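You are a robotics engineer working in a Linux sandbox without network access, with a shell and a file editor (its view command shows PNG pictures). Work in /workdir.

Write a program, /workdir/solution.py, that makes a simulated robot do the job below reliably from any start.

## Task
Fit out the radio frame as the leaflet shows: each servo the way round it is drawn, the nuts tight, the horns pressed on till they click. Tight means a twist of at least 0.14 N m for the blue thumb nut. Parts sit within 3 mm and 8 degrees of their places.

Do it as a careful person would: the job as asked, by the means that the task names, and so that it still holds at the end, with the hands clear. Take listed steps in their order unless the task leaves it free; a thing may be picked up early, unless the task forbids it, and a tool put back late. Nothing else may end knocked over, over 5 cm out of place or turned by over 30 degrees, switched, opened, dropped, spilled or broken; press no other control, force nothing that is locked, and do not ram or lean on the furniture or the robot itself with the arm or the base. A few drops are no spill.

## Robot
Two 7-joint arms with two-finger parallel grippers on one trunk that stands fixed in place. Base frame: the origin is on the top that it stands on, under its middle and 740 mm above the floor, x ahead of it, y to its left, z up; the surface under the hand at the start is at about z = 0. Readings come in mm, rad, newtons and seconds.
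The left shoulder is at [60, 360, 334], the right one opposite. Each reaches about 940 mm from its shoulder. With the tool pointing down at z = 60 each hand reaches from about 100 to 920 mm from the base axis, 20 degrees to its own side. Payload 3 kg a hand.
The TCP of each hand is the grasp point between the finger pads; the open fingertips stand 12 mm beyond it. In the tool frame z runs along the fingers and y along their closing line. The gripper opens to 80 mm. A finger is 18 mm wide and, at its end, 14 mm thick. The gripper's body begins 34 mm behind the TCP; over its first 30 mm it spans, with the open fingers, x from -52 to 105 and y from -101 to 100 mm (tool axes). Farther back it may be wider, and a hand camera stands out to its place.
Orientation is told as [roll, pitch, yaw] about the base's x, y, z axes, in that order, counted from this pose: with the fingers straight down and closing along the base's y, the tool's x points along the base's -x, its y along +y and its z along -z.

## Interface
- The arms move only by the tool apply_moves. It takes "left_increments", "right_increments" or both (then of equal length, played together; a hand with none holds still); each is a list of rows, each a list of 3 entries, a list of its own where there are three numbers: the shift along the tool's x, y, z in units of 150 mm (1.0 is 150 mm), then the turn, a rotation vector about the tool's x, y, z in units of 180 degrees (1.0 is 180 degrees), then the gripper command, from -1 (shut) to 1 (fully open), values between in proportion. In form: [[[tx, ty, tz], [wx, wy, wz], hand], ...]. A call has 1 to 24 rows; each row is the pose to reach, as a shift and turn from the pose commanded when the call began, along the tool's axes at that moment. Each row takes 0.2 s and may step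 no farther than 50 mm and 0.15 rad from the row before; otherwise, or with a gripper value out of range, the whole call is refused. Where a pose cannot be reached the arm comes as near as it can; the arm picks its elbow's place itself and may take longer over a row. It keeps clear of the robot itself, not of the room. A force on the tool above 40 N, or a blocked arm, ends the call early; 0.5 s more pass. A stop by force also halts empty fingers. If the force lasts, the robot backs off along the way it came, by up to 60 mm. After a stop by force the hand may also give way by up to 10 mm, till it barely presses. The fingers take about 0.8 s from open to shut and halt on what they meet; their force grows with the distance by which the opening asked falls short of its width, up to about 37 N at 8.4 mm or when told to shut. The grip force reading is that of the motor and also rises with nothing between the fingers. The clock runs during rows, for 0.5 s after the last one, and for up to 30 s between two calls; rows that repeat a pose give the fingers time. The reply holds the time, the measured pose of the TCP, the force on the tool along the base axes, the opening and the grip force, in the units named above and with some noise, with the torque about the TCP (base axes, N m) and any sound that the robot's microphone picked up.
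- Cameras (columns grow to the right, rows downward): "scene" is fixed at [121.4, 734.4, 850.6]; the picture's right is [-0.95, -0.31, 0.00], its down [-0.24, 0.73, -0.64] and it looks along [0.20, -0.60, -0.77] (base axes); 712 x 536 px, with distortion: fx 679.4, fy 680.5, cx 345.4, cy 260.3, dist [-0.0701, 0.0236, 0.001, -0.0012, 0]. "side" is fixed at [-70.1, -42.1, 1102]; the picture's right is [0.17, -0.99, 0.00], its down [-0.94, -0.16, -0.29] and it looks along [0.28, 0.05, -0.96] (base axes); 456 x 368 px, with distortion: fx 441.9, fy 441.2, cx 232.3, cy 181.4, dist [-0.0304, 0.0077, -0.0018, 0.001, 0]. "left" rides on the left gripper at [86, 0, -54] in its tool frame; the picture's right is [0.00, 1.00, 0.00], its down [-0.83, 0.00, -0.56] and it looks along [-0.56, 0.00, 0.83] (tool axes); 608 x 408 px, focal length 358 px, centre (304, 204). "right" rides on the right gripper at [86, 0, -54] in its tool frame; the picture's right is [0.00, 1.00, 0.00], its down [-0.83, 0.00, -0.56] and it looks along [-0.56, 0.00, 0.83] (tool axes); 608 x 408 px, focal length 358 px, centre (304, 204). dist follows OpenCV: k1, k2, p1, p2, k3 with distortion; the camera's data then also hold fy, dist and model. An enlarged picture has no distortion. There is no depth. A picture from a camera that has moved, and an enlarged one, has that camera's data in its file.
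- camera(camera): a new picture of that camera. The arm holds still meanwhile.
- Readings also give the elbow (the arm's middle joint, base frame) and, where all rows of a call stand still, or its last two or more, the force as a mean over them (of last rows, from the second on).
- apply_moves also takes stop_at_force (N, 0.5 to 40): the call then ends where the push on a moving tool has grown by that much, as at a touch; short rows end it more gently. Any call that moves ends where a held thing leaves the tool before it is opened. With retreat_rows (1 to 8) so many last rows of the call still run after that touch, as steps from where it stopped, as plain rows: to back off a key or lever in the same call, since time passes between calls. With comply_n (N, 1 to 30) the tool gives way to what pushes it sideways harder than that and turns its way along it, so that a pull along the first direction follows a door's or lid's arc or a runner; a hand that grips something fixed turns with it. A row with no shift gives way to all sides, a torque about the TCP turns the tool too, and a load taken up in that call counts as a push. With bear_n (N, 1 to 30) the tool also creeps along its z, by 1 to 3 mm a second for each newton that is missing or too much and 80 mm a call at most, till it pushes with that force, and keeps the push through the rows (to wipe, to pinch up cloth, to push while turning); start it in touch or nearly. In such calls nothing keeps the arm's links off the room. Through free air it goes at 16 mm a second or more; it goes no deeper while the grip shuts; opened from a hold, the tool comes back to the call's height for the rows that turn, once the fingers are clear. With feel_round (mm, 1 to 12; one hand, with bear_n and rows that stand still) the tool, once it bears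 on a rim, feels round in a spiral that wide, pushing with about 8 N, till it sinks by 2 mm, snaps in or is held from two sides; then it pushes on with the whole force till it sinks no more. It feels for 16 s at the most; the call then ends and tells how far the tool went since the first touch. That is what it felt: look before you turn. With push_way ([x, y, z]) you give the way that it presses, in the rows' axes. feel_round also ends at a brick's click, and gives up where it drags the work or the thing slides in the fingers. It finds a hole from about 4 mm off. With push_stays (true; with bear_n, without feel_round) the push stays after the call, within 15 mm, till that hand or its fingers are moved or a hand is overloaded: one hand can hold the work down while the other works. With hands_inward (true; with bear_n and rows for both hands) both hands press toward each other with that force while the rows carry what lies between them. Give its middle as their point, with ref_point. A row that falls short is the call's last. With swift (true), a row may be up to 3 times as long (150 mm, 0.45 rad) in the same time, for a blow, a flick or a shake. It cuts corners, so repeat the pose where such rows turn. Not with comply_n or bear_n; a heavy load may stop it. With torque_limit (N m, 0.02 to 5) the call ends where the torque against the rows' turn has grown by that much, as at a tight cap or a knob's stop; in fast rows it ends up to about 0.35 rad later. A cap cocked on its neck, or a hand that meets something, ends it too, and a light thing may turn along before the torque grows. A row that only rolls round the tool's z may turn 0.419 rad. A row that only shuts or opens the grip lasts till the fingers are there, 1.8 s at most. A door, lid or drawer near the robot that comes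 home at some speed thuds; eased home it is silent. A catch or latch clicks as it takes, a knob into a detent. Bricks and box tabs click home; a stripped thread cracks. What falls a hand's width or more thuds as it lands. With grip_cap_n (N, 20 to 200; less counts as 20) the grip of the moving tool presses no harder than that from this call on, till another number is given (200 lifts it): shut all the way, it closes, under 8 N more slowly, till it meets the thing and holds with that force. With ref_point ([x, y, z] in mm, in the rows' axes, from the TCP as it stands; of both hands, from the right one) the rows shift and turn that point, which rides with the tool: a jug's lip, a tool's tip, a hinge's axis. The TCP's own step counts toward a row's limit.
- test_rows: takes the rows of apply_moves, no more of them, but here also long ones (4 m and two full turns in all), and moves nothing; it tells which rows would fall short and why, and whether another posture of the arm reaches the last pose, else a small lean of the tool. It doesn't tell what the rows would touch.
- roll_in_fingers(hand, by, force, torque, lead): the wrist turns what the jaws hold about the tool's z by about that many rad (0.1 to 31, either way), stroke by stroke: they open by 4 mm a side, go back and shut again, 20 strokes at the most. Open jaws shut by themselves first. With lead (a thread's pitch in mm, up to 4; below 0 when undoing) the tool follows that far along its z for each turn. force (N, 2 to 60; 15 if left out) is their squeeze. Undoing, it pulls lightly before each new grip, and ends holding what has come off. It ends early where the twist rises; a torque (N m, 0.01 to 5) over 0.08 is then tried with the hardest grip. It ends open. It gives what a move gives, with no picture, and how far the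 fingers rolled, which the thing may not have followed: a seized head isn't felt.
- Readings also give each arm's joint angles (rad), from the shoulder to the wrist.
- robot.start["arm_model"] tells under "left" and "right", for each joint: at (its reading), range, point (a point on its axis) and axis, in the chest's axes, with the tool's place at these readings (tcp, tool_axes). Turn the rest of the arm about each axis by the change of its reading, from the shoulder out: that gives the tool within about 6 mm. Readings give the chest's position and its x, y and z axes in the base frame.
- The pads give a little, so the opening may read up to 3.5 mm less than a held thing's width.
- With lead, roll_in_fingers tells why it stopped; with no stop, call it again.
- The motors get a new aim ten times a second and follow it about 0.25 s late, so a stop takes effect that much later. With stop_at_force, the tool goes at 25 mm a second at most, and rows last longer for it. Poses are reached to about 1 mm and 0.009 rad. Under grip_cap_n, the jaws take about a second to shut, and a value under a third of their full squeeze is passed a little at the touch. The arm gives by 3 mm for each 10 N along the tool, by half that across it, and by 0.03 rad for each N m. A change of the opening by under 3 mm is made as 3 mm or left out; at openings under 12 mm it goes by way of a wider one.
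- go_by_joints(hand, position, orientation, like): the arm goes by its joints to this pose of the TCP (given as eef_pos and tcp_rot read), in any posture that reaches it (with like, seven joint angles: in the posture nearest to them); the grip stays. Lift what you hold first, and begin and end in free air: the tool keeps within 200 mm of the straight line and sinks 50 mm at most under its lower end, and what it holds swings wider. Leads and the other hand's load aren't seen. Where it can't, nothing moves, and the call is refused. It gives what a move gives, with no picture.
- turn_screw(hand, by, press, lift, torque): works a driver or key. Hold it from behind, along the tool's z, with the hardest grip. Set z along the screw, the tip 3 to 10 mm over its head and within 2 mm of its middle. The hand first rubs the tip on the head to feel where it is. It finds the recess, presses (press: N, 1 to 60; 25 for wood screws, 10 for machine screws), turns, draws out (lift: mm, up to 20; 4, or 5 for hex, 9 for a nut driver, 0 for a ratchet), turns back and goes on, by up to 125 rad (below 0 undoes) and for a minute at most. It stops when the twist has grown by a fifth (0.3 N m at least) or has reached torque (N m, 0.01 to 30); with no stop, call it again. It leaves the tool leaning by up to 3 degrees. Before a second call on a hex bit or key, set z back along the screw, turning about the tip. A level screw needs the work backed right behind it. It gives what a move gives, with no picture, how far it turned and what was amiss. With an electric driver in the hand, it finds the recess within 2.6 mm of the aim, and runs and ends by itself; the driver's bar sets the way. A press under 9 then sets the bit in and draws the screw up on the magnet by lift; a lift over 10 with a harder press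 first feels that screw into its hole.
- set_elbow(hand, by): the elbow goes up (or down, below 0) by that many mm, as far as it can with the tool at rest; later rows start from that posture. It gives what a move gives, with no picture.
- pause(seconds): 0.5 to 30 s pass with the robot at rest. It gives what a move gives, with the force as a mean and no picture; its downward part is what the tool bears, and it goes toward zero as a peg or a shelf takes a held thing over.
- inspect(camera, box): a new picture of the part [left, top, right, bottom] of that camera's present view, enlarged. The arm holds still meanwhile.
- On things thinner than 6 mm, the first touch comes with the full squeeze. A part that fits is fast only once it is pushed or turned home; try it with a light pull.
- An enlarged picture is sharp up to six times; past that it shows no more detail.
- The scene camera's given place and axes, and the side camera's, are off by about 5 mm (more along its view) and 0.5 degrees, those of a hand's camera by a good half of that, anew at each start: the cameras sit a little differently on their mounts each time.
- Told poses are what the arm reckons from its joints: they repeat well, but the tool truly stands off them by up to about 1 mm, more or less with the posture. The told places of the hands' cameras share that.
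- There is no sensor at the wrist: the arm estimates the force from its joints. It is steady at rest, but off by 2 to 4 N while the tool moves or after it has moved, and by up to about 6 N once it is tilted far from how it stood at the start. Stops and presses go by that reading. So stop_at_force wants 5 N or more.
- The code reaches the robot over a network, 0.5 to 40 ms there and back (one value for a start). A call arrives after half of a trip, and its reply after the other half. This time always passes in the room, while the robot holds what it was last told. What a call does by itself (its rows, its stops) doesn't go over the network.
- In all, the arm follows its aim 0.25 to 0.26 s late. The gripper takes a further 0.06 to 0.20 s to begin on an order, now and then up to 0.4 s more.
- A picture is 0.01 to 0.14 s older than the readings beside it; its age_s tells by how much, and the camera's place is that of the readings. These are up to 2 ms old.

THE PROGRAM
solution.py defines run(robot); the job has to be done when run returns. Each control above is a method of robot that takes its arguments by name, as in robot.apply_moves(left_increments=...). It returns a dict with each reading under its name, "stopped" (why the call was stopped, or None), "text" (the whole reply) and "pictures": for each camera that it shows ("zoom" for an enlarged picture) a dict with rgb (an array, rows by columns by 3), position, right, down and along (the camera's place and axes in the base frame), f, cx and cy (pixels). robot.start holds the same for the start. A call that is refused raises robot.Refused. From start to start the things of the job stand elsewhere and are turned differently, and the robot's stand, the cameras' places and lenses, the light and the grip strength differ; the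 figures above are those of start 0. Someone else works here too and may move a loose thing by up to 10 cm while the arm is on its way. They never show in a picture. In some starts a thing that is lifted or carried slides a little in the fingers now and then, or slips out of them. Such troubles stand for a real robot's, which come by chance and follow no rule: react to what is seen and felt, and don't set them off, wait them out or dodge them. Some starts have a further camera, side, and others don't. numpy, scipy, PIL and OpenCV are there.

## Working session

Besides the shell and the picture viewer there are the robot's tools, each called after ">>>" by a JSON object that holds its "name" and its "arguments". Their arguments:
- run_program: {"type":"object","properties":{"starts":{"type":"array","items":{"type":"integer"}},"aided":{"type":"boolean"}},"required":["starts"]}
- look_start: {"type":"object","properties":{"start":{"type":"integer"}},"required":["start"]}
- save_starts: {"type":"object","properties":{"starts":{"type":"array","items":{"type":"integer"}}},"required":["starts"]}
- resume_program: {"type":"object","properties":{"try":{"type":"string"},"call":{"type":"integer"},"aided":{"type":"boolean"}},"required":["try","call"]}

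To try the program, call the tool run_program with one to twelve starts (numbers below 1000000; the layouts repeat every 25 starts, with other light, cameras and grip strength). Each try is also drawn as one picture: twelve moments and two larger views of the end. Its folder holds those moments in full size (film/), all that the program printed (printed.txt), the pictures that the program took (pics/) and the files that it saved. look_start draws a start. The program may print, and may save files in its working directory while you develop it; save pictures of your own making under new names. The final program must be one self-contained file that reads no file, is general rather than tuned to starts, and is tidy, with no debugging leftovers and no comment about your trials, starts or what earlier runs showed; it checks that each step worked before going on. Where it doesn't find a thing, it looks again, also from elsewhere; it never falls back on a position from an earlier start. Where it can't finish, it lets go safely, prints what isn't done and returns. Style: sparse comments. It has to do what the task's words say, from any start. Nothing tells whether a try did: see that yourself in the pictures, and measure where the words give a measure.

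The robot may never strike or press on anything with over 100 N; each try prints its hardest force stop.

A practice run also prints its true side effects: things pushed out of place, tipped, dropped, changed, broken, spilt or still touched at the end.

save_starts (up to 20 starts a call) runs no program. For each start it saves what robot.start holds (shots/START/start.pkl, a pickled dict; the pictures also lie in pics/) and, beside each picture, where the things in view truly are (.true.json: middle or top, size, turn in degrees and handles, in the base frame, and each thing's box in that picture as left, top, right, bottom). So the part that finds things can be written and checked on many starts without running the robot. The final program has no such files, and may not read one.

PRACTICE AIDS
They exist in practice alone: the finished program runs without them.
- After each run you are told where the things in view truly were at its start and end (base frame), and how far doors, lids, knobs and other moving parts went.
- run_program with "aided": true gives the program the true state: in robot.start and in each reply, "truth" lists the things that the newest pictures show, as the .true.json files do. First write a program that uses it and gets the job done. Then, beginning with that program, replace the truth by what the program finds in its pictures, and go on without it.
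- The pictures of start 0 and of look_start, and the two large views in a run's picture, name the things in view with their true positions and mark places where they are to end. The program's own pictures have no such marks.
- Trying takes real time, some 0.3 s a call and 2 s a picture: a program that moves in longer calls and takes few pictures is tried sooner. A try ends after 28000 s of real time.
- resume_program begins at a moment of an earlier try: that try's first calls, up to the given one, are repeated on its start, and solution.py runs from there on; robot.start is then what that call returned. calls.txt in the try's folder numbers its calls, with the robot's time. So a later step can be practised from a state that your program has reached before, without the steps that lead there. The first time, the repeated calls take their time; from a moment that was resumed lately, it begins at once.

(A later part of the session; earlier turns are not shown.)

```bash
cd /workdir && ls && ls dev src && wc -l src/*.py && cat src/a_geom.py src/b_arm.py
```

```text
dev
pics
runs
shots
solution.py
src
start0
v
dev:
build.sh
c1.py
c2.py
cal_told.pkl
cal_tool.pkl
dbg.py
dv.py
e1.py
e10.py
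e11.py
e2.py
e3.py
e4.py
e5.py
e6.py
e6_full.py
e7.py
e8.py
e9.py
g1.py
g2.py
g3.py
g4.py
g5.py
g6.py
g7.py
g8.py
k1.py
k2.py
lib0.py
log.sh
m1.py
m2.py
m3.py
m4.py
mont.py
o
p1.py
p2.py
p3.py
q1.py
q2.py
q3.py
q4.py
q5.py
q6.py
quick.py
r1.py
rp.py
s1.py
s2.py
s3.py
s4.py
s5.py
sol.py
tmpshapes.py

src:
a_geom.py
b_arm.py
c_vision.py
d_parts.py
e_rig.py
f_bench.py
g_plan.py
h_job.py
  171 src/a_geom.py
  108 src/b_arm.py
  409 src/c_vision.py
  234 src/d_parts.py
  229 src/e_rig.py
  334 src/f_bench.py
  153 src/g_plan.py
  329 src/h_job.py
 1967 total
"""Fits out the radio frame: servos, clamp bars, thumb nuts, horns, receiver, battery, weight.

Lengths are in mm, angles in rad, and poses are 4x4 matrices in the robot's base frame.
"""
import heapq
import itertools

import cv2
import numpy as np
from scipy.spatial.transform import Rotation

DEG = np.pi / 180
HANDS = ('left', 'right')
UP = np.array([0., 0., 1.])


class Trouble(Exception):
    """A step did not work out."""


# ---------------------------------------------------------------- geometry

def rot(axis, angle):
    angle = np.asarray(angle, float)
    i, j = (axis + 1) % 3, (axis + 2) % 3
    R = np.zeros(angle.shape + (3, 3))
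    R[..., axis, axis] = 1
    R[..., i, i] = R[..., j, j] = np.cos(angle)
    R[..., j, i] = np.sin(angle)
    R[..., i, j] = -R[..., j, i]
    return R


def pose(R=np.eye(3), p=(0, 0, 0)):
    T = np.eye(4)
    T[:3, :3], T[:3, 3] = R, p
    return T


def shift(x=0., y=0., z=0.):
    return pose(p=(x, y, z))


def turn_x(angle):
    return pose(rot(0, angle))


def turn_y(angle):
    return pose(rot(1, angle))


def turn_z(angle):
    return pose(rot(2, angle))


def inv(T):
    return pose(T[:3, :3].T, -T[:3, :3].T @ T[:3, 3])


def carry(T, points):
    return np.asarray(points, float) @ T[:3, :3].T + T[:3, 3]


def spread(poses, points):
    """The points as each of the poses carries them."""
    return points[:, :3] @ poses[:, :3, :3].transpose(0, 2, 1) + poses[:, None, :3, 3]


def norm(v):
    return np.sqrt(np.sum(np.square(v), axis=-1))


def unit(v):
    return v / np.maximum(norm(v), 1e-9)[..., None]


def rotvec(R):
    return Rotation.from_matrix(R[:3, :3]).as_rotvec()


def twist(d):
    return pose(Rotation.from_rotvec(d[3:]).as_matrix(), d[:3])


def apart(A, B):
    """Distance and angle between two poses."""
    return norm(A[:3, 3] - B[:3, 3]), norm(rotvec(inv(A) @ B))


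def heading(T):
    return np.arctan2(T[1, 0], T[0, 0])


def lean(T):
    return np.arccos(np.clip(T[2, 2], -1, 1))


def wrap(angle):
    return (angle + np.pi) % (2 * np.pi) - np.pi


def swing(a, b):
    """The least rotation that takes direction a to direction b."""
    axis = np.cross(a, b)
    return Rotation.from_rotvec(unit(axis) * np.arctan2(norm(axis), a @ b)).as_matrix()


def other(hand):
    return 'right' if hand == 'left' else 'left'


DOWN = pose(np.diag([-1., 1., -1.]))


class Solid:
    """A box, or a cylinder about its z axis."""

    def __init__(self, T, half, round_=False):
        self.T, self.half, self.round = T, np.array(half, float), round_

    def moved(self, T):
        return Solid(T @ self.T, self.half, self.round)

    def local(self, points):
        return (points - self.T[:3, 3]) @ self.T[:3, :3]

    def distance(self, points):
        p = self.local(points)
        if self.round:
            d = np.stack([norm(p[..., :2]), np.abs(p[..., 2])], -1) - self.half[1:]
        else:
            d = np.abs(p) - self.half
        return norm(np.maximum(d, 0)) + np.minimum(d.max(-1), 0)

    def hides(self, points, eye, grow=0.):
        """Which points this solid screens from the eye."""
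        p = self.local(points)
        d = self.local(eye) - p
        d[np.abs(d) < 1e-9] = 1e-9
        half = np.maximum(self.half + grow, .05)
        a, b = (-half - p) / d, (half - p) / d
        near, far = np.minimum(a, b).max(1), np.maximum(a, b).min(1)
        if self.round:
            dd = np.sum(d[:, :2] ** 2, 1)
            mid = -np.sum(p[:, :2] * d[:, :2], 1) / dd
            span = np.sqrt(np.maximum(mid ** 2 - (np.sum(p[:, :2] ** 2, 1) - half[0] ** 2) / dd, 0))
            near, far = np.maximum(near, mid - span), np.minimum(far, mid + span)
        return (np.maximum(near, 0) < np.minimum(far, 1))


def block(x, y, z):
    ends = np.array([x, y, z], float)
    return Solid(pose(p=ends.mean(1)), np.abs(ends[:, 1] - ends[:, 0]) / 2)


def post(x, y, radius, z):
    return Solid(shift(x, y, np.mean(z)), (radius, radius, abs(z[1] - z[0]) / 2), True)


def clearance(centres, radii, solids):
    """Least gap between each set of spheres (..., n, 3) and the solids."""
    gap = np.full(centres.shape[:-2], 60.)
    flat = centres.reshape(-1, 3)
    low, high = flat.min(0) - radii.max() - 60, flat.max(0) + radii.max() + 60
    for solid in solids:
        reach = np.abs(solid.T[:3, :3]) @ solid.half
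        if np.all(solid.T[:3, 3] + reach > low) and np.all(solid.T[:3, 3] - reach < high):
            gap = np.minimum(gap, (solid.distance(centres) - radii).min(-1))
    return gap


# ---------------------------------------------------------------- arm kinematics

FINGERTIP = 12.
CAMERA_SLANT = 34
PALM = np.array([(0, y, -57, 23) for y in np.linspace(-82, 82, 9)]
                + [(0, y, -85, 33) for y in np.linspace(-70, 70, 5)]
                + [(-40, y, -56, 16) for y in (-18, 0, 18)] + [(-30, 0, -80, 26)]
                + [(88, -10, -76, 26), (88, 10, -76, 26), (65, 0, -75, 24), (45, 0, -125, 40)], float)
# Spheres round the links: the link, its joint (shoulder, elbow, wrist), offset, radius,
# and the further berth that the robot keeps there from its own parts.
LINKS = np.array([(0, 0, 0, -70, 0, 62, 16), (1, 0, 0, 70, 0, 62, 31), (1, 0, 0, 35, 70, 62, 0),
                  (1, 0, 0, 0, 140, 62, 0), (1, 0, 0, 0, 220, 62, 0), (2, 1, -40, -30, -40, 60, 0),
                  (2, 1, 0, -58, 0, 57, 0), (3, 1, 0, 58, 0, 57, 22), (3, 1, -60, 20, 60, 60, 15),
                  (4, 2, 0, 0, -240, 60, 19), (4, 2, 0, 35, -175, 55, 0), (4, 2, 0, 70, -115, 42, 0),
                  (4, 2, 0, 80, -55, 42, 9), (4, 2, 0, 78, 0, 54, 11), (4, 2, 0, 10, 0, 56, 54),
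                  (5, 2, -86, 0, -35, 48, 0), (5, 2, -86, 0, 15, 48, 0), (5, 2, -88, 0, 72, 47, 3)], float)
RADII, BERTHS = np.r_[LINKS[:, 5], PALM[:, 3]], np.r_[LINKS[:, 6], np.full(len(PALM), 8)]


def finger_spheres(opening):
    tips = [(x, y, z, 2) for x in (-7, 0, 7) for y in (2, 7, 12) for z in (10, 4, -3)]
    shanks = [(x, y, z, 6) for x in (-4.5, 4.5) for y, z in ((13, -9), (17, -16), (21, -23), (21, -31))]
    one = np.array(tips + shanks, float) + (0, opening / 2, 0, 0)
    return np.vstack([one, one * (1, -1, 1, 1)])


def finger_solids(opening):
    inner = opening / 2
    return [block((-x, x), (side * (inner + y0), side * (inner + y1)), z) for side in (-1, 1)
            for x, y0, y1, z in ((9.5, -.5, 17, (-7, FINGERTIP)), (11, 7, 27, (-37, -5)))]


class Arm:
    """Forward and inverse kinematics, taken from the robot's own arm model."""

    def __init__(self, model, chest):
        axes, points = np.array(model['axis'], float), np.array(model['point'], float)
        tool = pose(np.array(model['tool_axes'], float).T, model['tcp'])
        for i, angle in enumerate(model['at']):
            R = Rotation.from_rotvec(-angle * unit(axes[i])).as_matrix()
            undo = pose(R, points[i] - R @ points[i])
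            axes[i + 1:], points[i + 1:] = axes[i + 1:] @ R.T, carry(undo, points[i + 1:])
            tool = undo @ tool
        self.sign = np.sign([axes[i, 2 - i % 2] for i in range(7)])
        self.limits = np.array(model['range'], float)
        self.shoulder = points[0] + chest
        self.upper = (points[3] - points[0]) * (1, 0, 1)
        self.fore = (points[4] - points[3]) * (1, 0, 1)
        self.tip = (tool[:3, 3] - points[4]) * (1, 0, 1)
        self.tool = Rotation.from_matrix(tool[:3, :3]).as_matrix()

    def frames(self, q):
        angles, R = np.atleast_2d(q) * self.sign, [np.eye(3)]
        for i in range(7):
            R.append(R[-1] @ rot(2 - i % 2, angles[:, i]))
        R = np.stack(R[1:], 1)
        elbow = self.shoulder + R[:, 2] @ self.upper
        wrist = elbow + R[:, 3] @ self.fore
        return R, np.stack([np.broadcast_to(self.shoulder, elbow.shape), elbow, wrist], 1)

    def tool_poses(self, q):
        R, joints = self.frames(q)
        T = np.tile(np.eye(4), (len(R), 1, 1))
        T[:, :3, :3], T[:, :3, 3] = R[:, 6] @ self.tool, joints[:, 2] + R[:, 5] @ self.tip
        return T

    def sphere_centres(self, q):
        R, joints = self.frames(q)
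        link, joint = LINKS[:, :2].astype(int).T
        links = joints[:, joint] + np.einsum('nkij,kj->nki', R[:, link], LINKS[:, 2:5])
        return np.concatenate([links, spread(self.tool_poses(q), PALM)], 1)

    def postures(self, T, step=.04):
        """All postures that reach the pose, sampled along the last joint."""
        t7 = np.arange(*self.limits[6], step) * self.sign[6]
        R6 = T[:3, :3] @ self.tool.T @ rot(2, -t7)
        d = T[:3, 3] - R6 @ self.tip - self.shoulder
        a, b = norm(self.upper), norm(self.fore)
        found = []
        with np.errstate(invalid='ignore'):
            t4 = (np.arccos((np.sum(d * d, 1) - a * a - b * b) / (2 * a * b))
                  + np.arctan2(*self.upper[::2]) - np.arctan2(*self.fore[::2]))
            u = rot(1, -t4) @ self.upper + self.fore
            v = np.einsum('nij,ni->nj', R6, d)
            for bend in (1, -1):
                t6 = wrap(bend * np.arccos(u[:, 2] / norm(v[:, ::2])) - np.arctan2(v[:, 0], v[:, 2]))
                w = np.einsum('nij,nj->ni', rot(1, t6), v)
                t5 = wrap(np.arctan2(0, u[:, 0]) - np.arctan2(w[:, 1], w[:, 0]))
                R3 = R6 @ rot(1, -t6) @ rot(2, -t5) @ rot(1, -t4)
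                for s in (1, -1):
                    found.append(np.stack([np.arctan2(s * R3[:, 1, 2], s * R3[:, 0, 2]),
                                           s * np.arccos(R3[:, 2, 2]),
                                           np.arctan2(s * R3[:, 2, 1], -s * R3[:, 2, 0]),
                                           t4, t5, t6, t7], 1))
            q = np.vstack(found) * self.sign
            return q[self.room(q).min(1) > .03]

    def room(self, q):
        return np.minimum(q - self.limits[:, 0], self.limits[:, 1] - q)

    def strain(self, q):
        """How awkward postures are: near a joint's end, a straight wrist, a swung elbow."""
        tight = np.maximum(1 - self.room(q) / (.4, .3, .4, .12, .4, .3, .4), 0)
        straight = np.maximum(1 - q[:, 5] / .45, 0)
        return (3 * np.sum(tight ** 2, 1) + np.minimum(straight, 1.3) ** 2
                + .08 * (q[:, 0] ** 2 + q[:, 2] ** 2 + q[:, 4] ** 2) + 3 * np.maximum(np.abs(q[:, 2]) - 1, 0) ** 2)
```

```bash
cd /workdir && cat src/e_rig.py
```

```text
# ---------------------------------------------------------------- the robot

PARKED = np.array([0, -1.2, 0, 2.1, 0, 1.44, 0])
READY = np.array([0, -.6, 0, 2.65, 0, 1.09, 0])
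JOINT_WEIGHTS = np.array([1, 1.5, 1, 1, .5, .5, .3])
NO_LOAD = np.zeros((0, 4))


def shortest_path(nodes, clear):
    """Joins the first posture to the second by way of the others, testing only the steps that matter."""
    length = norm((nodes[:, None] - nodes) * JOINT_WEIGHTS) + .25
    length[1, 1] = 0
    queue, reached = [(0., 0., [0])], set()
    while queue:
        _, gone, path = heapq.heappop(queue)
        last = path[-1]
        if last in reached or (last and not clear(*nodes[path[-2:]])):
            continue
        if last == 1:
            return nodes[path]
        reached.add(last)
        for k in set(range(len(nodes))) - reached:
            heapq.heappush(queue, (gone + length[last, k] + length[k, 1], gone + length[last, k], path + [k]))
    return None


class Rig:
    """Both arms and their cameras, with planned moves that keep clear of given solids."""

    def __init__(self, robot):
        self.robot, self.now = robot, robot.start
        chest = np.array(self.now['chest position'], float)
        self.arms = {hand: Arm(self.now['arm_model'][hand], chest) for hand in HANDS}
        self.lens = {hand: self.now['pictures'][hand] for hand in HANDS}
        self.camera = {hand: inv(self.tool(hand)) @ camera_pose(self.lens[hand]) for hand in HANDS}
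        self.aim = {hand: self.tool(hand) for hand in HANDS}
        self.white = {hand: np.ones(3) for hand in HANDS}
        self.opening = {hand: 80. for hand in HANDS}
        self.load = {hand: NO_LOAD for hand in HANDS}
        self.parked = {hand: PARKED for hand in HANDS}
        self.active, self.sounds, self.caution, self.chance = None, '', 0., np.random.default_rng(0)
        self.body = [post(0, 0, 54, (0, 42)), block((-115, 69), (-26, 26), (72, 116)),
                     block((-200, 0), (-30, 30), (0, 900))]
        for x, y, z in (arm.shoulder for arm in self.arms.values()):
            self.body += [post(x, y, 80, (0, 25)), post(x, y, 68, (0, z)),
                          block((x - 155, x + 10), (y - 95, y + 95), (0, 110))]

    def call(self, name, **arguments):
        try:
            reply = getattr(self.robot, name)(**arguments)
        except self.robot.Refused as refusal:
            raise Trouble(f'{name} was refused: {refusal}') from None
        if 'left_eef_pos' in reply:
            self.now = reply
        self.sounds += f" {reply.get('heard') or ''}".rstrip()
        return reply

    def tool(self, hand):
        R = Rotation.from_euler('xyz', self.now[hand + '_tcp_rot']).as_matrix()
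        return pose(R, self.now[hand + '_eef_pos']) @ DOWN

    def joints(self, hand):
        return np.array(self.now[hand + '_joint angles'], float)

    def gap(self, hand):
        return self.now[hand + '_finger_gap']

    def force(self, hand):
        return np.array(self.now[hand + '_ft_force'], float)

    # -- planning

    def hand_spheres(self, hand):
        return np.vstack([PALM, finger_spheres(self.gap(hand)), self.load[hand]])

    def arm_gaps(self, hand, q, solids, twin_at):
        """For each posture, the links' clearance from the solids, and from the berth that the robot gives itself."""
        own, twin = self.arms[hand].sphere_centres(q), self.arms[other(hand)].sphere_centres(twin_at)
        wide = RADII + BERTHS

        def between(first, others):
            return (norm(own[:, first:, None] - others[:, None]) - wide[first:, None] - wide[:others.shape[1]]).min((1, 2))

        outer = clearance(own[:, 4:len(LINKS)], LINKS[4:, 5], solids + self.body) - 8
        return outer, np.min([between(11, own[:, :5]) - 5, between(4, twin),
                              clearance(own[:, 9:], wide[9:] + 20, self.body[3:]),
                              clearance(own[:, 4:], RADII[4:] + 10, self.body[:3])], 0)

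    def posture(self, hand, T, solids, near=None, pull=.12):
        """The least awkward clear posture for a pose, as (cost, joints), or None."""
        arm, best = self.arms[hand], (np.inf, None)
        q = arm.postures(T)
        strain = arm.strain(q)
        cost = strain + pull * norm(q - (self.joints(hand) if near is None else near))
        order = np.argsort(cost)
        order = order[strain[order] < 2.2]
        for some in (order[:1], order[1:25:2], order[25::3]):
            some = some[cost[some] < best[0] - .1]
            if len(some):
                outer, inner = self.arm_gaps(hand, q[some], solids, self.parked[other(hand)])
                inner -= self.caution
                total = np.where((outer > 12) & (inner > -10), cost[some] + 2 * ramp(inner, 35, -10), np.inf)
                best = min(best, (total.min(), q[some[total.argmin()]]), key=lambda entry: entry[0])
        return None if best[1] is None else best

    def whole_gap(self, hand, q, solids, twin_at):
        T, spheres = self.arms[hand].tool_poses(q), self.hand_spheres(hand)
        outer, inner = self.arm_gaps(hand, q, solids, twin_at)
        return np.minimum(clearance(spread(T, spheres), spheres[:, 3], solids + self.body), outer + 6), inner

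    def choose_parking(self, solids):
        for hand, inward in zip(HANDS, (.2, .8)):
            q = PARKED + np.outer(np.linspace(inward, -.4, 13), np.eye(7)[0])
            self.parked[hand] = q[np.argmax(np.minimum(self.whole_gap(hand, q, solids, PARKED)[0], 15).round())]
        self.active = None

    def route(self, hand, goal, solids):
        """Postures that lead to the goal in straight, clear joint moves."""
        arm, start = self.arms[hand], self.joints(hand)

        def gaps(q):
            return np.transpose(self.whole_gap(hand, q, solids, self.joints(other(hand))))

        def clear(a, b):
            q = np.linspace(a, b, int(np.abs(a - b)[:6].max() / .03 + abs(a - b)[6] / .15) + 3)
            z = arm.tool_poses(q)[:, 2, 3]
            return z.min() > min(z[0], z[-1]) - 35 and np.all(gaps(q) > need)

        need = np.minimum(14, gaps(np.array([start, goal])).min(0) - 3)
        vias = [start + share * (goal - start) + rise * np.array([0, -1, 0, -.3, 0, 1.3, 0])
                for share in (0, .25, .5, .75, 1) for rise in (.1, .25, .5)]
        chance, ready = self.chance, np.r_[READY[:6], goal[6]]
        for extra in (0, 40, 120):
            vias += list(chance.dirichlet((1, 1, 1), extra) @ (start, goal, ready) + chance.normal(0, .3, (extra, 7)))
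            nodes = np.clip(vias, arm.limits[:, 0] + .08, arm.limits[:, 1] - .08)
            path = shortest_path(np.vstack([start, goal, nodes[np.all(gaps(nodes) > need + 4, 1)]]), clear)
            if path is not None:
                return path
        raise Trouble(f'no clear way for the {hand} arm')

    # -- moving

    def hop(self, hand, a, b):
        """Goes from one posture to the next; what the robot refuses is done in halves, and at last by rows."""
        T = self.arms[hand].tool_poses(b)[0]
        try:
            reply = self.call('go_by_joints', hand=hand, position=T[:3, 3].tolist(), like=b.tolist(),
                              orientation=Rotation.from_matrix((T @ DOWN)[:3, :3]).as_euler('xyz').tolist())
            self.aim[hand] = self.tool(hand) if reply['stopped'] else T
        except Trouble:
            if np.max(np.abs(b - a) * JOINT_WEIGHTS) > .3:
                self.hop(hand, a, (a + b) / 2)
                return self.hop(hand, (a + b) / 2, b)
            self.check_reach(hand, T)
            reply = self.line(hand, T)
        if reply['stopped']:
            raise Trouble(reply['stopped'])

    def follow(self, hand, goal, solids):
        path = self.route(hand, goal, solids)
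        for first, last in zip(path, path[1:]):
            legs = np.linspace(first, last, int(np.abs(last - first)[:6].max() / 1.2) + 2)
            for a, b in zip(legs, legs[1:]):
                self.hop(hand, a, b)

    def park(self, hand, solids):
        if np.abs(self.parked[hand] - self.joints(hand)).max() > .1:
            self.follow(hand, self.parked[hand], solids)

    def travel(self, hand, goal, solids):
        """Takes an arm to a posture, with the other one parked out of its way."""
        if self.active != hand:
            self.park(other(hand), solids)
            self.active = hand
        self.follow(hand, goal, solids)

    def increments(self, hand, steps):
        command = float(np.clip(self.opening[hand] / 40 - 1, -1, 1))
        return {hand + '_increments': [[(T[:3, 3] / 150).tolist(), (rotvec(T) / np.pi).tolist(), command] for T in steps]}

    def steps_to(self, hand, goal, stride):
        way = inv(self.aim[hand]) @ goal
        d = np.r_[way[:3, 3], rotvec(way)]
        n = int(np.clip(np.ceil(max(norm(d[:3]) / stride, norm(d[3:]) / .12)), 1, 24))
        return [twist(d * i / n) for i in range(1, n + 1)]

    def check_reach(self, hand, goal):
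        if 'fall short' in self.call('test_rows', **self.increments(hand, self.steps_to(hand, goal, 20)))['text']:
            self.caution = min(self.caution + 12, 25)
            raise Trouble(f'the {hand} hand would fall short')

    def rows(self, hand, steps, **options):
        """Plays poses given in the tool's present axes."""
        reply = self.call('apply_moves', **self.increments(hand, steps), **options)
        if reply['stopped'] and 'as far along' in reply['stopped']:
            way = steps[-1][:3, 3]
            share = carry(inv(self.aim[hand]), self.tool(hand)[:3, 3]) @ way / max(way @ way, 1e-6)
            self.aim[hand] = self.aim[hand] @ twist(share * np.r_[way, rotvec(steps[-1])])
        elif reply['stopped'] or 'bear_n' in options or 'comply_n' in options:
            self.aim[hand] = self.tool(hand)
        else:
            self.aim[hand] = self.aim[hand] @ steps[-1]
        return reply

    def line(self, hand, goal, stride=20., **options):
        return self.rows(hand, self.steps_to(hand, goal, stride), **options)

    def grip(self, hand, opening, **options):
        self.opening[hand] = opening
        self.rows(hand, [np.eye(4)] * 2, **options)
        return self.gap(hand)

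    # -- seeing

    def look(self, hand, centre=None, width=None):
        """A picture from a hand's camera, enlarged to so many mm round a point if one is given."""
        tool = self.tool(hand)
        if centre is None:
            picture = self.call('camera', camera=hand)['pictures'][hand]
        else:
            whole = View(self.lens[hand], tool, self.camera[hand])
            centre = np.array(centre, float)
            size = whole.size * np.clip(width * whole.f / whole.depth(centre) / whole.size[1], 1 / 6, 1)
            corner = np.clip(whole.project(centre) - size / 2, 0, whole.size - size)
            picture = self.call('inspect', camera=hand, box=np.r_[corner, corner + size].tolist())['pictures']['zoom']
        fingers = [solid.moved(tool) for solid in finger_solids(self.gap(hand))]
        return View(picture, tool, self.camera[hand], fingers, self.white[hand])
```

```bash
cd /workdir && cat src/f_bench.py src/g_plan.py
```

```text
# ---------------------------------------------------------------- finding things on the bench

FAR = 3000
SURE = .62
TABLE = block((-FAR, FAR), (-FAR, FAR), (-100, 0))
CLUTTER = block((-FAR, FAR), (-FAR, FAR), (-100, 70))
MAT = block((-140, 140), (-370, 370), (-30, 0))
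BENCH_TOP = block((-340, 330), (-640, 660), (-30, 100))
PEG = [post(0, 0, 6, (-12, -.5))]
RACKS = [block((x - 5, x + 5), (-23, 23), (-12, -.5)) for x in (-55, 55)]
FRAME_SOLIDS = ([block((-50, 50), (-172, 165), (-40, 0)), block((-40, 40), (165, 226), (-40, 0)),
                 block((-27, 27), (RECEIVER_AT - 17, RECEIVER_AT + 17), (0, 6)),
                 block((-40, 40), (BATTERY_AT - 21, BATTERY_AT + 21), (0, 8)), post(0, WEIGHT_AT, 16, (0, 8))]
                + [post(x, y, 3, (0, 24)) for x, y in STUDS])


def surroundings(x, right, left):
    """The wall on the right, the next table on the left and the shelf above, as room to keep out of."""
    return [block((-FAR, FAR), (-FAR, right), (0, FAR)), block((-FAR, FAR), (left, FAR), (0, 120)),
            block((x, FAR), (-FAR, FAR), (700, FAR))]


class Part:
    def __init__(self, kind, T, score):
        self.kind, self.T, self.score, self.seat = kind, T, score, None

    @property
    def centre(self):
        return self.kind.centre(self.T)

    def solids(self):
        return self.kind.shape.placed(self.T)


class Bench:
    """What is known of the things in front of the robot, and the looks that find it out."""

    def __init__(self, rig):
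        self.rig = rig
        self.parts, self.stands, self.last_seen = [], [], []
        self.frame = self.mat = self.shaft_sides = None
        self.room = surroundings(300, -517, 520)
        self.leaflet = [block((450, FAR), (-FAR, FAR), (0, 130)), block((520, FAR), (-FAR, FAR), (0, 268))]
        self.whim, self.frame_lost = 0., False

    def fixed(self, without=None):
        solids = [TABLE] + self.stands
        if self.frame is not None:
            solids += [MAT.moved(self.mat)] + [solid.moved(self.frame) for solid in FRAME_SOLIDS]
        return solids + [s for p in self.parts if p.seat is not None and p is not without for s in p.solids()]

    def loose(self, without=None):
        solids = self.room + self.leaflet + self.rig.body
        return solids + [s for p in self.parts if p.seat is None and p is not without for s in p.solids()]

    def bounds(self):
        """What the arms keep clear of on their way from place to place."""
        return [CLUTTER] + self.room + self.leaflet

    def screens(self, point, without=None, radius=90):
        return [s for s in self.fixed(without)[1:] + self.loose(without) if s.distance(point) < radius]

    def levels(self, point):
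        inset = -MAT.moved(self.mat @ shift(z=15)).distance(np.r_[point[:2], MAT_TOP])
        return [0.] * int(inset < 14) + [MAT_TOP, STAND_TOP, FRAME_TOP] * int(inset > -5)

    def go(self, hand, q):
        self.rig.travel(hand, q, self.bounds())

    def best_posture(self, choices):
        """Of (cost, hand, tool pose) choices the easiest one, as (hand, tool pose, joints)."""
        rig, best = self.rig, (np.inf,)
        choices = [(cost + .6 * (hand != rig.active) + self.whim * rig.chance.random(), hand, T)
                   for cost, hand, T in choices]
        for cost, hand, T in sorted(choices, key=lambda choice: choice[0]):
            spheres = rig.hand_spheres(hand)
            if cost < best[0] and clearance(carry(T, spheres[:, :3]), spheres[:, 3], self.bounds() + rig.body) > 16:
                found = rig.posture(hand, T, self.bounds())
                if found and cost + found[0] < best[0]:
                    best = (cost + found[0], hand, T, found[1])
        if len(best) == 1:
            raise Trouble('no arm gets there')
        return best[1:]

    def vantage(self, point, distance, slants, hands=HANDS, yaws=range(0, 360, 30), unlike=(), without=None):
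        """Brings a camera to look at a point, at one of the slants from the vertical; returns its hand."""
        choices, screens = [], [s for s in self.screens(point, without, 300) if s.distance(point) > 12]
        for hand, yaw, slant, farther in itertools.product(hands, yaws, slants, (0, 60)):
            T = turn_z(yaw * DEG) @ turn_y((CAMERA_SLANT - slant) * DEG) @ DOWN
            camera = T @ self.rig.camera[hand]
            eye = point - (distance + farther) * camera[:3, 2]
            apart_by = min([np.arccos(camera[:3, 2] @ view.T[:3, 2] - 1e-9) for view in unlike] + [np.pi]) / DEG
            if apart_by > 22:
                hidden = any(solid.hides(point[None], eye, 6)[0] for solid in screens)
                cost = .15 * slants.index(slant) + farther / 100 + 3 * hidden + 1.5 * ramp(apart_by, 45, 22)
                choices.append((cost, hand, shift(*eye - camera[:3, 3]) @ T))
        hand, _, q = self.best_posture(choices)
        self.go(hand, q)
        return hand

    # -- the mat, the frame and the leaflet

    def take_stock(self):
        self.rig.choose_parking(self.bounds())
        views = self.persist(self.overview)
        for hand in HANDS:
            self.persist(self.calibrate, hand)
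            for view in views[hand]:
                view.T = view.tool @ self.rig.camera[hand]
        self.spot_mat(views['left'] + views['right'], self.frame)
        self.persist(self.read_leaflet)
        self.search(KIT)

    def persist(self, step, *arguments):
        """Tries a look again, from other places, if it fails."""
        for whim in (0., 1., 2., 3.):
            self.whim = whim
            try:
                return step(*arguments)
            except Trouble as trouble:
                reason = trouble
            finally:
                self.whim = 0.
        raise reason

    def overview(self):
        rig, views = self.rig, {}
        for hand, side in (('right', -1), ('left', 1)):
            views[hand] = [rig.look(self.vantage(np.array([310., side * y, 0]), 430, (0, 12, 24), [hand],
                                                 range(-60, 61, 30))) for y in (310, 70)]
            white = np.float32(white_of(views[hand]))
            rig.white[hand] = rig.white[hand] * white
            for view in views[hand]:
                view.rgb, view.cache = view.rgb / white, {}
        frame = self.spot_frame(views['left'] + views['right'])
        self.spot_mat(views['left'] + views['right'], frame)
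        x, y = self.mat[:2, 3]
        self.frame, self.room = frame, surroundings(x + 10, y - 665, y + 665)
        self.leaflet = [solid.moved(shift(x - 300)) for solid in self.leaflet]
        rig.choose_parking(self.bounds())
        return views

    def spot_mat(self, views, frame):
        mats = [T for T in footprint(views, 'green', MAT_TOP) if apart(T, frame)[0] < 250]
        if not mats:
            raise Trouble('the mat is not to be seen')
        self.mat = mats[0] @ turn_z(np.pi * (mats[0][0, 0] < 0))

    def spot_frame(self, views):
        found = []
        for patch, way in itertools.product(footprint(views, 'wood', FRAME_TOP), (0, np.pi)):
            T = patch @ turn_z(way) @ shift(y=-27)
            view = max(views, key=lambda v: v.sees(carry(T, FRAME.edges[:, :3])).sum())
            poses = [T @ turn_z(angle * DEG) for angle in range(-8, 9, 2)]
            T = fit(FRAME, sweep(FRAME, np.zeros(3), poses, [view], 130, 3.)[0][1], [view], (6, 4, 2, 1.5), LEVEL)
            found.append((edge_share(FRAME, T, view), T))
        share, T = max(found, key=lambda entry: entry[0], default=(0, None))
        if share < .45:
            raise Trouble('the radio frame is not to be seen')
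        return T

    def move_frame(self, T):
        for part in self.parts:
            if part.seat is not None:
                part.T = T @ inv(self.frame) @ part.T
        self.frame = T

    def find_frame(self):
        self.move_frame(self.spot_frame([self.rig.look(self.vantage(self.frame[:3, 3], 400, (0, 12, 24)))]))
        self.frame_lost = False

    def track_frame(self, views, screens=()):
        """Follows a small slide of the frame; returns its pose as this camera sees it."""
        screens = [*screens, *(s for p in self.parts if p.seat is not None for s in p.solids())]

        def from_start(slide, reaches):
            T = fit(FRAME, self.frame @ slide, views, reaches, LEVEL, screens=screens)
            seen = fit(FRAME, T, views, (1, .8, .6), (1, 1, .3, .002, .002, .002), screens=screens)
            return edge_share(FRAME, seen, views[0], screens) - .01 * apart(T, self.frame)[0], T, seen

        fits = [from_start(shift(), (1.5, 1))]
        if fits[0][0] < .85:
            fits += [from_start(shift(x, y), (4, 3, 2, 1)) for x in (-4, 0, 4) for y in (-4, 0, 4)]
        share, T, seen = max(fits, key=lambda entry: entry[0])
        if share < .55:
            self.frame_lost = True
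            raise Trouble('the radio frame has moved')
        self.move_frame(shift(*T[:2, 3], FRAME_TOP) @ turn_z(heading(T)))
        return seen

    def calibrate(self, hand):
        rig, views = self.rig, []
        shoulder = rig.arms[hand].shoulder
        point = min(carry(self.frame, np.outer(np.arange(-80, 141, 20), Y)),
                    key=lambda p: abs(norm((p - shoulder)[:2]) - 430))
        outward = np.arctan2(*(point - shoulder)[1::-1]) / DEG
        for yaw, slant in ((-90, 24), (0, 0), (0, 24), (0, 44), (90, 24)):
            self.vantage(point, 190, (slant, slant - 8, slant + 8), [hand], outward + yaw + np.array([0, -10, 10]))
            views.append(rig.look(hand))
        start = fit(FRAME, self.frame, views, (12, 8), LEVEL)
        mount, T = calibrate(FRAME, start, views, (14, 12, 10, 8, 8, 6, 5, 4, 3, 2, 1.5, 1, .8))
        if min(edge_share(FRAME, fit(FRAME, T, [view], (1,), LEVEL), view) for view in views) < .7:
            raise Trouble('the radio frame does not look as it should')
        rig.camera[hand], self.frame = mount, shift(*T[:2, 3], FRAME_TOP) @ turn_z(heading(T))

    def read_leaflet(self):
        """Finds the leaflet behind the mat, and from its plan view on which side each servo's shaft goes."""
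        behind = self.mat @ shift(170, 0, -MAT_TOP)
        hand = self.vantage(carry(behind @ SHEET, (110, 0, 0)), 440, (44, 52, 36), yaws=(0, -15, 15))
        view = self.rig.look(hand)
        poses = [behind @ shift(0, y) @ turn_z(yaw * DEG) @ SHEET for y in range(-160, 161, 40) for yaw in range(-6, 7, 2)]
        fits = [fit(LEAFLET, T, [view], (10, 6, 4, 2), LEVEL)
                for _, T in sweep(LEAFLET, 150 * X, poses, [view], 50, 2.5)[:4]]
        sheet = max(fits, key=lambda T: edge_share(LEAFLET, T, view))
        self.shaft_sides = shaft_sides(self.rig.look(hand, carry(sheet, PLAN_AT), 95), sheet)
        self.leaflet = [block((-2, 299), (-212, 212), (-130, 2)).moved(sheet)]

    # -- the loose parts

    def missing(self, kinds, score=0.):
        return [kind for kind in kinds if sum(p.kind is kind and p.score > score for p in self.parts) < KIT[kind]]

    def note(self, new):
        """Lists a part, unless a likelier one is known to be there; tells whether it did."""
        rivals = [p for p in self.parts if norm((p.centre - new.centre) * (1, 1, .4)) < 16
                  and (p.kind is new.kind or p.seat is None)]
        if all(p.score < new.score for p in rivals):
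            self.parts = [p for p in self.parts if p not in rivals] + [new]
        return new in self.parts

    def forget(self, part):
        self.parts.remove(part)
        self.last_seen = [np.r_[part.centre[:2], MAT_TOP]]

    def search(self, kinds):
        """Looks over the bench, and again from elsewhere, until all parts of these kinds are found."""
        near = carry(self.mat, [(-10, -300, 0), (0, -60, 0), (-110, 130, 0), (-10, 340, 0)])
        far = carry(self.mat, [(-120, 520, 0), (120, 520, 0), (-190, 0, 0), (110, -480, 0), (-110, -480, 0)])
        here = self.last_seen[0] if self.last_seen else self.rig.tool(self.rig.active)[:3, 3]
        near, far = (sorted(spots, key=lambda spot: norm(spot - here)) for spots in (near, far))
        looks = ([(spot, 330, (0, 12, 24), True) for spot in self.last_seen]
                 + [(spot, 420, (0, 12, 24), bool(self.last_seen)) for spot in near + far]
                 + [(spot, 330, (34, 44, 24), True) for spot in self.last_seen + near + far])
        self.last_seen = []
        for spot, distance, slants, thorough in looks:
            if not self.missing(kinds):
                return
            try:
                self.scan(self.vantage(spot, distance, slants), distance, thorough)
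            except Trouble:
                continue

    def scan(self, hand, distance, thorough):
        """Takes one look, and a closer one at each spot that has the colour of a missing part."""
        def known():
            return [solid for part in self.parts if part.score > SURE for solid in part.solids()]

        whole = self.rig.look(hand)
        frame = [solid.moved(self.frame) for solid in FRAME_SOLIDS]
        blobs = whole.blobs(distance, self.rig.body + self.leaflet + known() + ([] if thorough else frame))
        for clue in ('red', 'blue', 'yellow', 'white', 'lime', 'black'):
            kinds, misses = [kind for kind in KIT if clue in kind.clues], 0
            size = max(kind.radius for kind in kinds)
            for uv in blobs[clue]:
                spot = whole.on_level(uv, FRAME_TOP + 10)
                if min(solid.distance(spot) for solid in frame) > 11:
                    spot = whole.on_level(uv, 22)
                if misses > 2 + 2 * thorough + 2 * (clue == 'black') or not self.missing(kinds, SURE):
                    break
                if (BENCH_TOP.moved(self.mat).distance(spot) > 0 or not whole.inside(uv, 8)
                        or whole.covered(uv[None], known(), 5.)[0]):
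                    continue
                view = self.rig.look(hand, spot, 3.2 * size)
                screens = [solid for solid in known() if solid.distance(spot) < 2 * size + 30]
                found = [Part(kind, *kind.recognise([view], spot, max(kind.radius, 16), self.levels(spot), screens, tumbled))
                         for kind in kinds for tumbled in {False, thorough}]
                part = max(found, key=lambda part: part.score)
                shown = view.sees(carry(part.T, part.kind.skin[:, :3]), screens).mean()
                part.score *= min(shown + (.4 if thorough else .1), 1) ** 2
                misses += not (part.score > (.45 if thorough else .55) and self.note(part))

    def measure(self, part):
        """Fixes a part's pose from two sides."""
        kind, views = part.kind, []
        for _ in range(2):
            hand = self.vantage(part.centre, max(195, 160 + kind.radius), (34, 44, 24, 10), unlike=views, without=part)
            views.append(self.rig.look(hand, part.centre, 2 * kind.radius + 36))
        levels, screens = self.levels(part.centre), self.screens(part.centre, part)
        T, score = kind.recognise(views, part.centre, 20, levels, screens)
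        if score < .62:
            T, score = max((T, score), kind.recognise(views, part.centre, 20, levels, screens, True),
                           key=lambda entry: entry[1])
        alone = [likeness(kind.shape, fit(kind.shape, T, [view], play=LEVEL, screens=screens), [view], screens)
                 for view in views]
        if score < .45 or min(alone) < .3:
            self.forget(part)
            raise Trouble(f'the {kind.name} is not where it was')
        part.T, part.score = T, 1.
        if abs(kind.bottom(T) - STAND_TOP) < .5:
            under = shift(*part.centre[:2], STAND_TOP) @ turn_z(heading(T))
            self.stands += [solid.moved(under) for solid in (PEG if kind.round else RACKS)]


def shaft_sides(view, sheet):
    """Reads the plan view: its nuts give the scale, its battery the nose, and its horns the shafts."""
    x, y = np.meshgrid(np.arange(-30, 30, .25), np.arange(-55, 55, .25), indexing='ij')
    grid = np.stack([x, y, 0 * x], -1) + PLAN_AT

    def colour(points):
        return sample(view.blurred(1), view.project(carry(sheet, points)))

    picture = colour(grid)
    paper = np.median(picture.reshape(-1, 3), 0)
    hue, saturation = hue_and_saturation(picture * paper.mean() / paper)
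    blue = np.uint8((np.abs(hue) > 145 * DEG) & (saturation > .15))
    count, _, stats, middles = cv2.connectedComponentsWithStats(cv2.morphologyEx(blue, cv2.MORPH_CLOSE, np.ones((3, 3))))
    largest = 1 + np.argsort(-stats[1:, cv2.CC_STAT_AREA])[:4]
    if count < 5 or stats[largest, cv2.CC_STAT_AREA].min() < 50:
        raise Trouble('the plan on the leaflet is not to be seen')
    nuts = grid[0, 0] + .25 * np.c_[middles[largest, ::-1], np.zeros(4)]
    middle = nuts.mean(0)
    scale = np.abs(nuts - middle).mean(0) / (*STUDS[-1], 1)

    def drawn(x, y):
        return colour(middle + scale * (np.array([x, y, 0]) + 3 * rot(2, np.arange(6))[:, :, 0])).mean(0)

    greenness = [end[1] / end[0] for end in (drawn(0, BATTERY_AT), drawn(0, -BATTERY_AT))]
    nose = 1 if greenness[0] > greenness[1] else -1
    light = {y: np.log(drawn(16 * nose, y * nose).sum() / drawn(-16 * nose, y * nose).sum()) for y in SLOTS}
    if abs(scale[0] / scale[1] - 1) > .2 or min(map(abs, light.values())) < .3:
        raise Trouble('the plan on the leaflet cannot be read')
    return {y: int(np.sign(value)) for y, value in light.items()}


# ---------------------------------------------------------------- planning how to move a part

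SPARE = 9.
CRUISE = 90.
MOVE_COST = 3.


def upright(tool):
    """Axes with y along the tool's closing line and z as nearly upward as can be."""
    z = unit(UP - tool[2, 1] * tool[:3, 1])
    return np.column_stack([np.cross(tool[:3, 1], z), tool[:3, 1], z])


def headroom(tool, low):
    """The shift that lifts a tool, square to its closing line, from a low point to above the clutter."""
    way = upright(tool)[:, 2]
    return shift(*way * max(32., CRUISE - low) / way[2])


def crowding(tools, opening, fixed, loose):
    """The cost of coming down to each tool pose past the solids; infinite where the hand would touch."""
    spheres = np.vstack([PALM + (0, 0, 0, 1.5), finger_spheres(opening)])
    centres, cost = spread(tools, spheres), np.zeros(len(tools))
    for rise in (0, 14, 32, 55):
        alive = np.flatnonzero(np.isfinite(cost))
        if len(alive):
            tight, wide = (clearance(centres[alive] + rise * UP, spheres[:, 3], solids) for solids in (fixed, loose))
            cost[alive] = np.maximum(cost[alive], np.where(
                (tight > .6) & (wide > 2.5), .4 * ramp(tight, 4, 0) + ramp(wide, 14, 2), np.inf))
    return cost


class Stop:
    """A pose at which a part may be taken or left, and what each grasp costs there."""

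    def __init__(self, bench, part, T, extra=0., fine=False):
        self.bench, self.part, self.kind, self.T, self.fine = bench, part, part.kind, T, fine
        nod, roll, plumb = np.moveaxis(T[2, :3] @ self.kind.grasps[..., :3, :3], -1, 0)
        tilt = np.arccos(np.clip(-plumb, -1, 1))
        self.costs = extra + self.kind.costs / 2 + (tilt / (45 * DEG)) ** 2 * (3 if fine else .8) + fine * tilt
        self.costs[(tilt > 77 * DEG) | (nod < (-.3 if fine else -.72)) | (np.abs(roll) > .49)] = np.inf
        self.screened = False

    def screen(self):
        fixed, loose = self.bench.fixed(self.part), self.bench.loose(self.part)
        for width in np.unique(self.kind.widths):
            chosen = np.isfinite(self.costs) & (self.kind.widths == width)
            self.costs[chosen] += crowding(self.T @ self.kind.grasps[chosen], min(width + SPARE, 80), fixed, loose)
        self.screened = True

    def reach(self, hand, grasp):
        """The easiest way for a hand to make this grasp here, as (cost, tool pose, posture above it)."""
        rig, bounds, best = self.bench.rig, self.bench.bounds(), (np.inf, None, None)
        for turn in np.argsort(self.costs[:, grasp]):
            if self.costs[turn, grasp] >= best[0]:
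                break
            tool = self.T @ self.kind.grasps[turn, grasp]
            down = rig.posture(hand, tool, [solid.moved(shift(z=-18)) for solid in bounds[:1]] + bounds[1:], READY, .05)
            low = min(self.kind.bottom(self.T), tool[2, 3] - 20)
            above = down and rig.posture(hand, headroom(tool, low) @ tool, bounds, down[1], 1.5)
            if above and np.abs(above[1] - down[1]).max() < .55:
                cost = self.costs[turn, grasp] + down[0] + self.bench.whim * rig.chance.random()
                best = min(best, (cost, tool, above[1]), key=lambda entry: entry[0])
        return best


def staging_stops(bench, part):
    """Poses on free ground in which a part may be put down to be taken anew."""
    kind, solids = part.kind, bench.fixed(part)[1:] + bench.loose(part)
    solids = [solid for solid in solids if solid.T[2, 3] + solid.half[2] > MAT_TOP + 1]
    a, b = MAT.half[:2] - kind.radius - 8
    spots = carry(bench.mat, [(x, y, 0) for x in (-a, -a / 3, a / 3, a) for y in (-b, -260, -140, 0, 140, 260, b)])
    room = clearance(spots[:, None] + 12 * UP, np.array([kind.radius]), solids)
    reach = np.array([norm((spots - arm.shoulder)[:, :2]) for arm in bench.rig.arms.values()])
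    extras = .3 * ramp(room, 60, 10) + np.abs(reach - 520).min(0) / 1000
    return [Stop(bench, part, kind.tidy(shift(z=MAT_TOP - kind.bottom(T)) @ T), extra + .4 * (T[2, 2] < .9))
            for spot, extra in zip(spots[room > 12], extras[room > 12])
            if abs(carry(inv(bench.mat), spot)[1]) <= b + 1 for T in kind.attitudes(spot, kind.ups, 8)]


def cheapest_chain(costs, most):
    """The cheapest moves (from, to, column) that lead from row 0 of the costs to row 1."""
    arrival, trail, best = np.r_[0, np.full(len(costs) - 1, np.inf)].astype(np.float32), [], (np.inf, 0)
    while len(trail) < most and arrival.min() + MOVE_COST + costs[1].min() < best[0]:
        taken = arrival[:, None] + costs
        left = taken.min(0) + costs
        trail.append((taken, left))
        arrival = left.min(1) + MOVE_COST
        best = min(best, (arrival[1], len(trail)))
        arrival[:2] = np.inf
    chain, end = [], 1
    for taken, left in trail[:best[1]][::-1]:
        column = left[end].argmin()
        chain.insert(0, (taken[:, column].argmin(), end, column))
        end = chain[0][0]
    return best[0], chain


class Move:
    """One pick and place: the hand, its grasp, and tool pose and posture at both ends."""

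    def __init__(self, cost, hand, grasp, take, leave, stop):
        self.cost, self.hand, self.grasp, self.target, self.final = cost, hand, grasp, stop.T, stop.fine
        self.width = stop.kind.widths[grasp]
        (self.take_tool, self.take_posture), (self.leave_tool, self.leave_posture) = take, leave


def plan(bench, part, seat, most=5):
    """The first move of the cheapest way from a part's pose to its seat, or None.

    Costs start as guesses; only those on the chain that is cheapest so far are worked out.
    """
    stops = [Stop(bench, part, part.T), Stop(bench, part, bench.frame @ seat, fine=True)]
    stops += staging_stops(bench, part) if most > 1 else []
    count, known = len(part.kind.widths), {}
    costs = np.float32([np.tile(stop.costs.min(0), 2) + .5 for stop in stops])
    guessed = np.ones(costs.shape, bool)
    turned = part.kind.grasps[0, :, :3, :3].reshape(count, 9)
    for _ in range(3000):
        total, chain = cheapest_chain(costs, most)
        if not chain:
            return None
        doubtful = [(row, column) for *rows, column in chain for row in rows if guessed[row, column]]
        if not doubtful:
            start, end, column = chain[0]
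            return Move(total, HANDS[column // count], column % count, known[start, column], known[end, column], stops[end])
        unscreened = {row for row, _ in doubtful if not stops[row].screened}
        for row in unscreened:
            stops[row].screen()
            costs[row] = np.tile(stops[row].costs.min(0), 2) + .5 + bench.whim / 2
        for row, column in [] if unscreened else doubtful:
            side, grasp = divmod(column, count)
            cost, *known[row, column] = stops[row].reach(HANDS[side], grasp)
            alike = np.flatnonzero(turned @ turned[grasp] > 2.9) + side * count
            costs[row, alike] += guessed[row, alike] * np.clip(cost - costs[row, column], 0, 3)
            costs[row, column], guessed[row, column] = cost, False
        costs[[not stop.screened for stop in stops]] += .01
    return None


def way_out(bench, part, move):
    """A move that puts a held part down on free ground instead."""
    best = (np.inf, None)
    for stop in sorted(staging_stops(bench, part), key=lambda stop: stop.costs[:, move.grasp].min()):
        if stop.costs[:, move.grasp].min() + .4 < best[0]:
            stop.screen()
            cost, *leave = stop.reach(move.hand, move.grasp)
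            if cost < best[0]:
                best = (cost, Move(cost, move.hand, move.grasp, leave, leave, stop))
    take = (move.take_tool, move.take_posture)
    return best[1] or Move(0, move.hand, move.grasp, take, take, Stop(bench, part, part.T))
```

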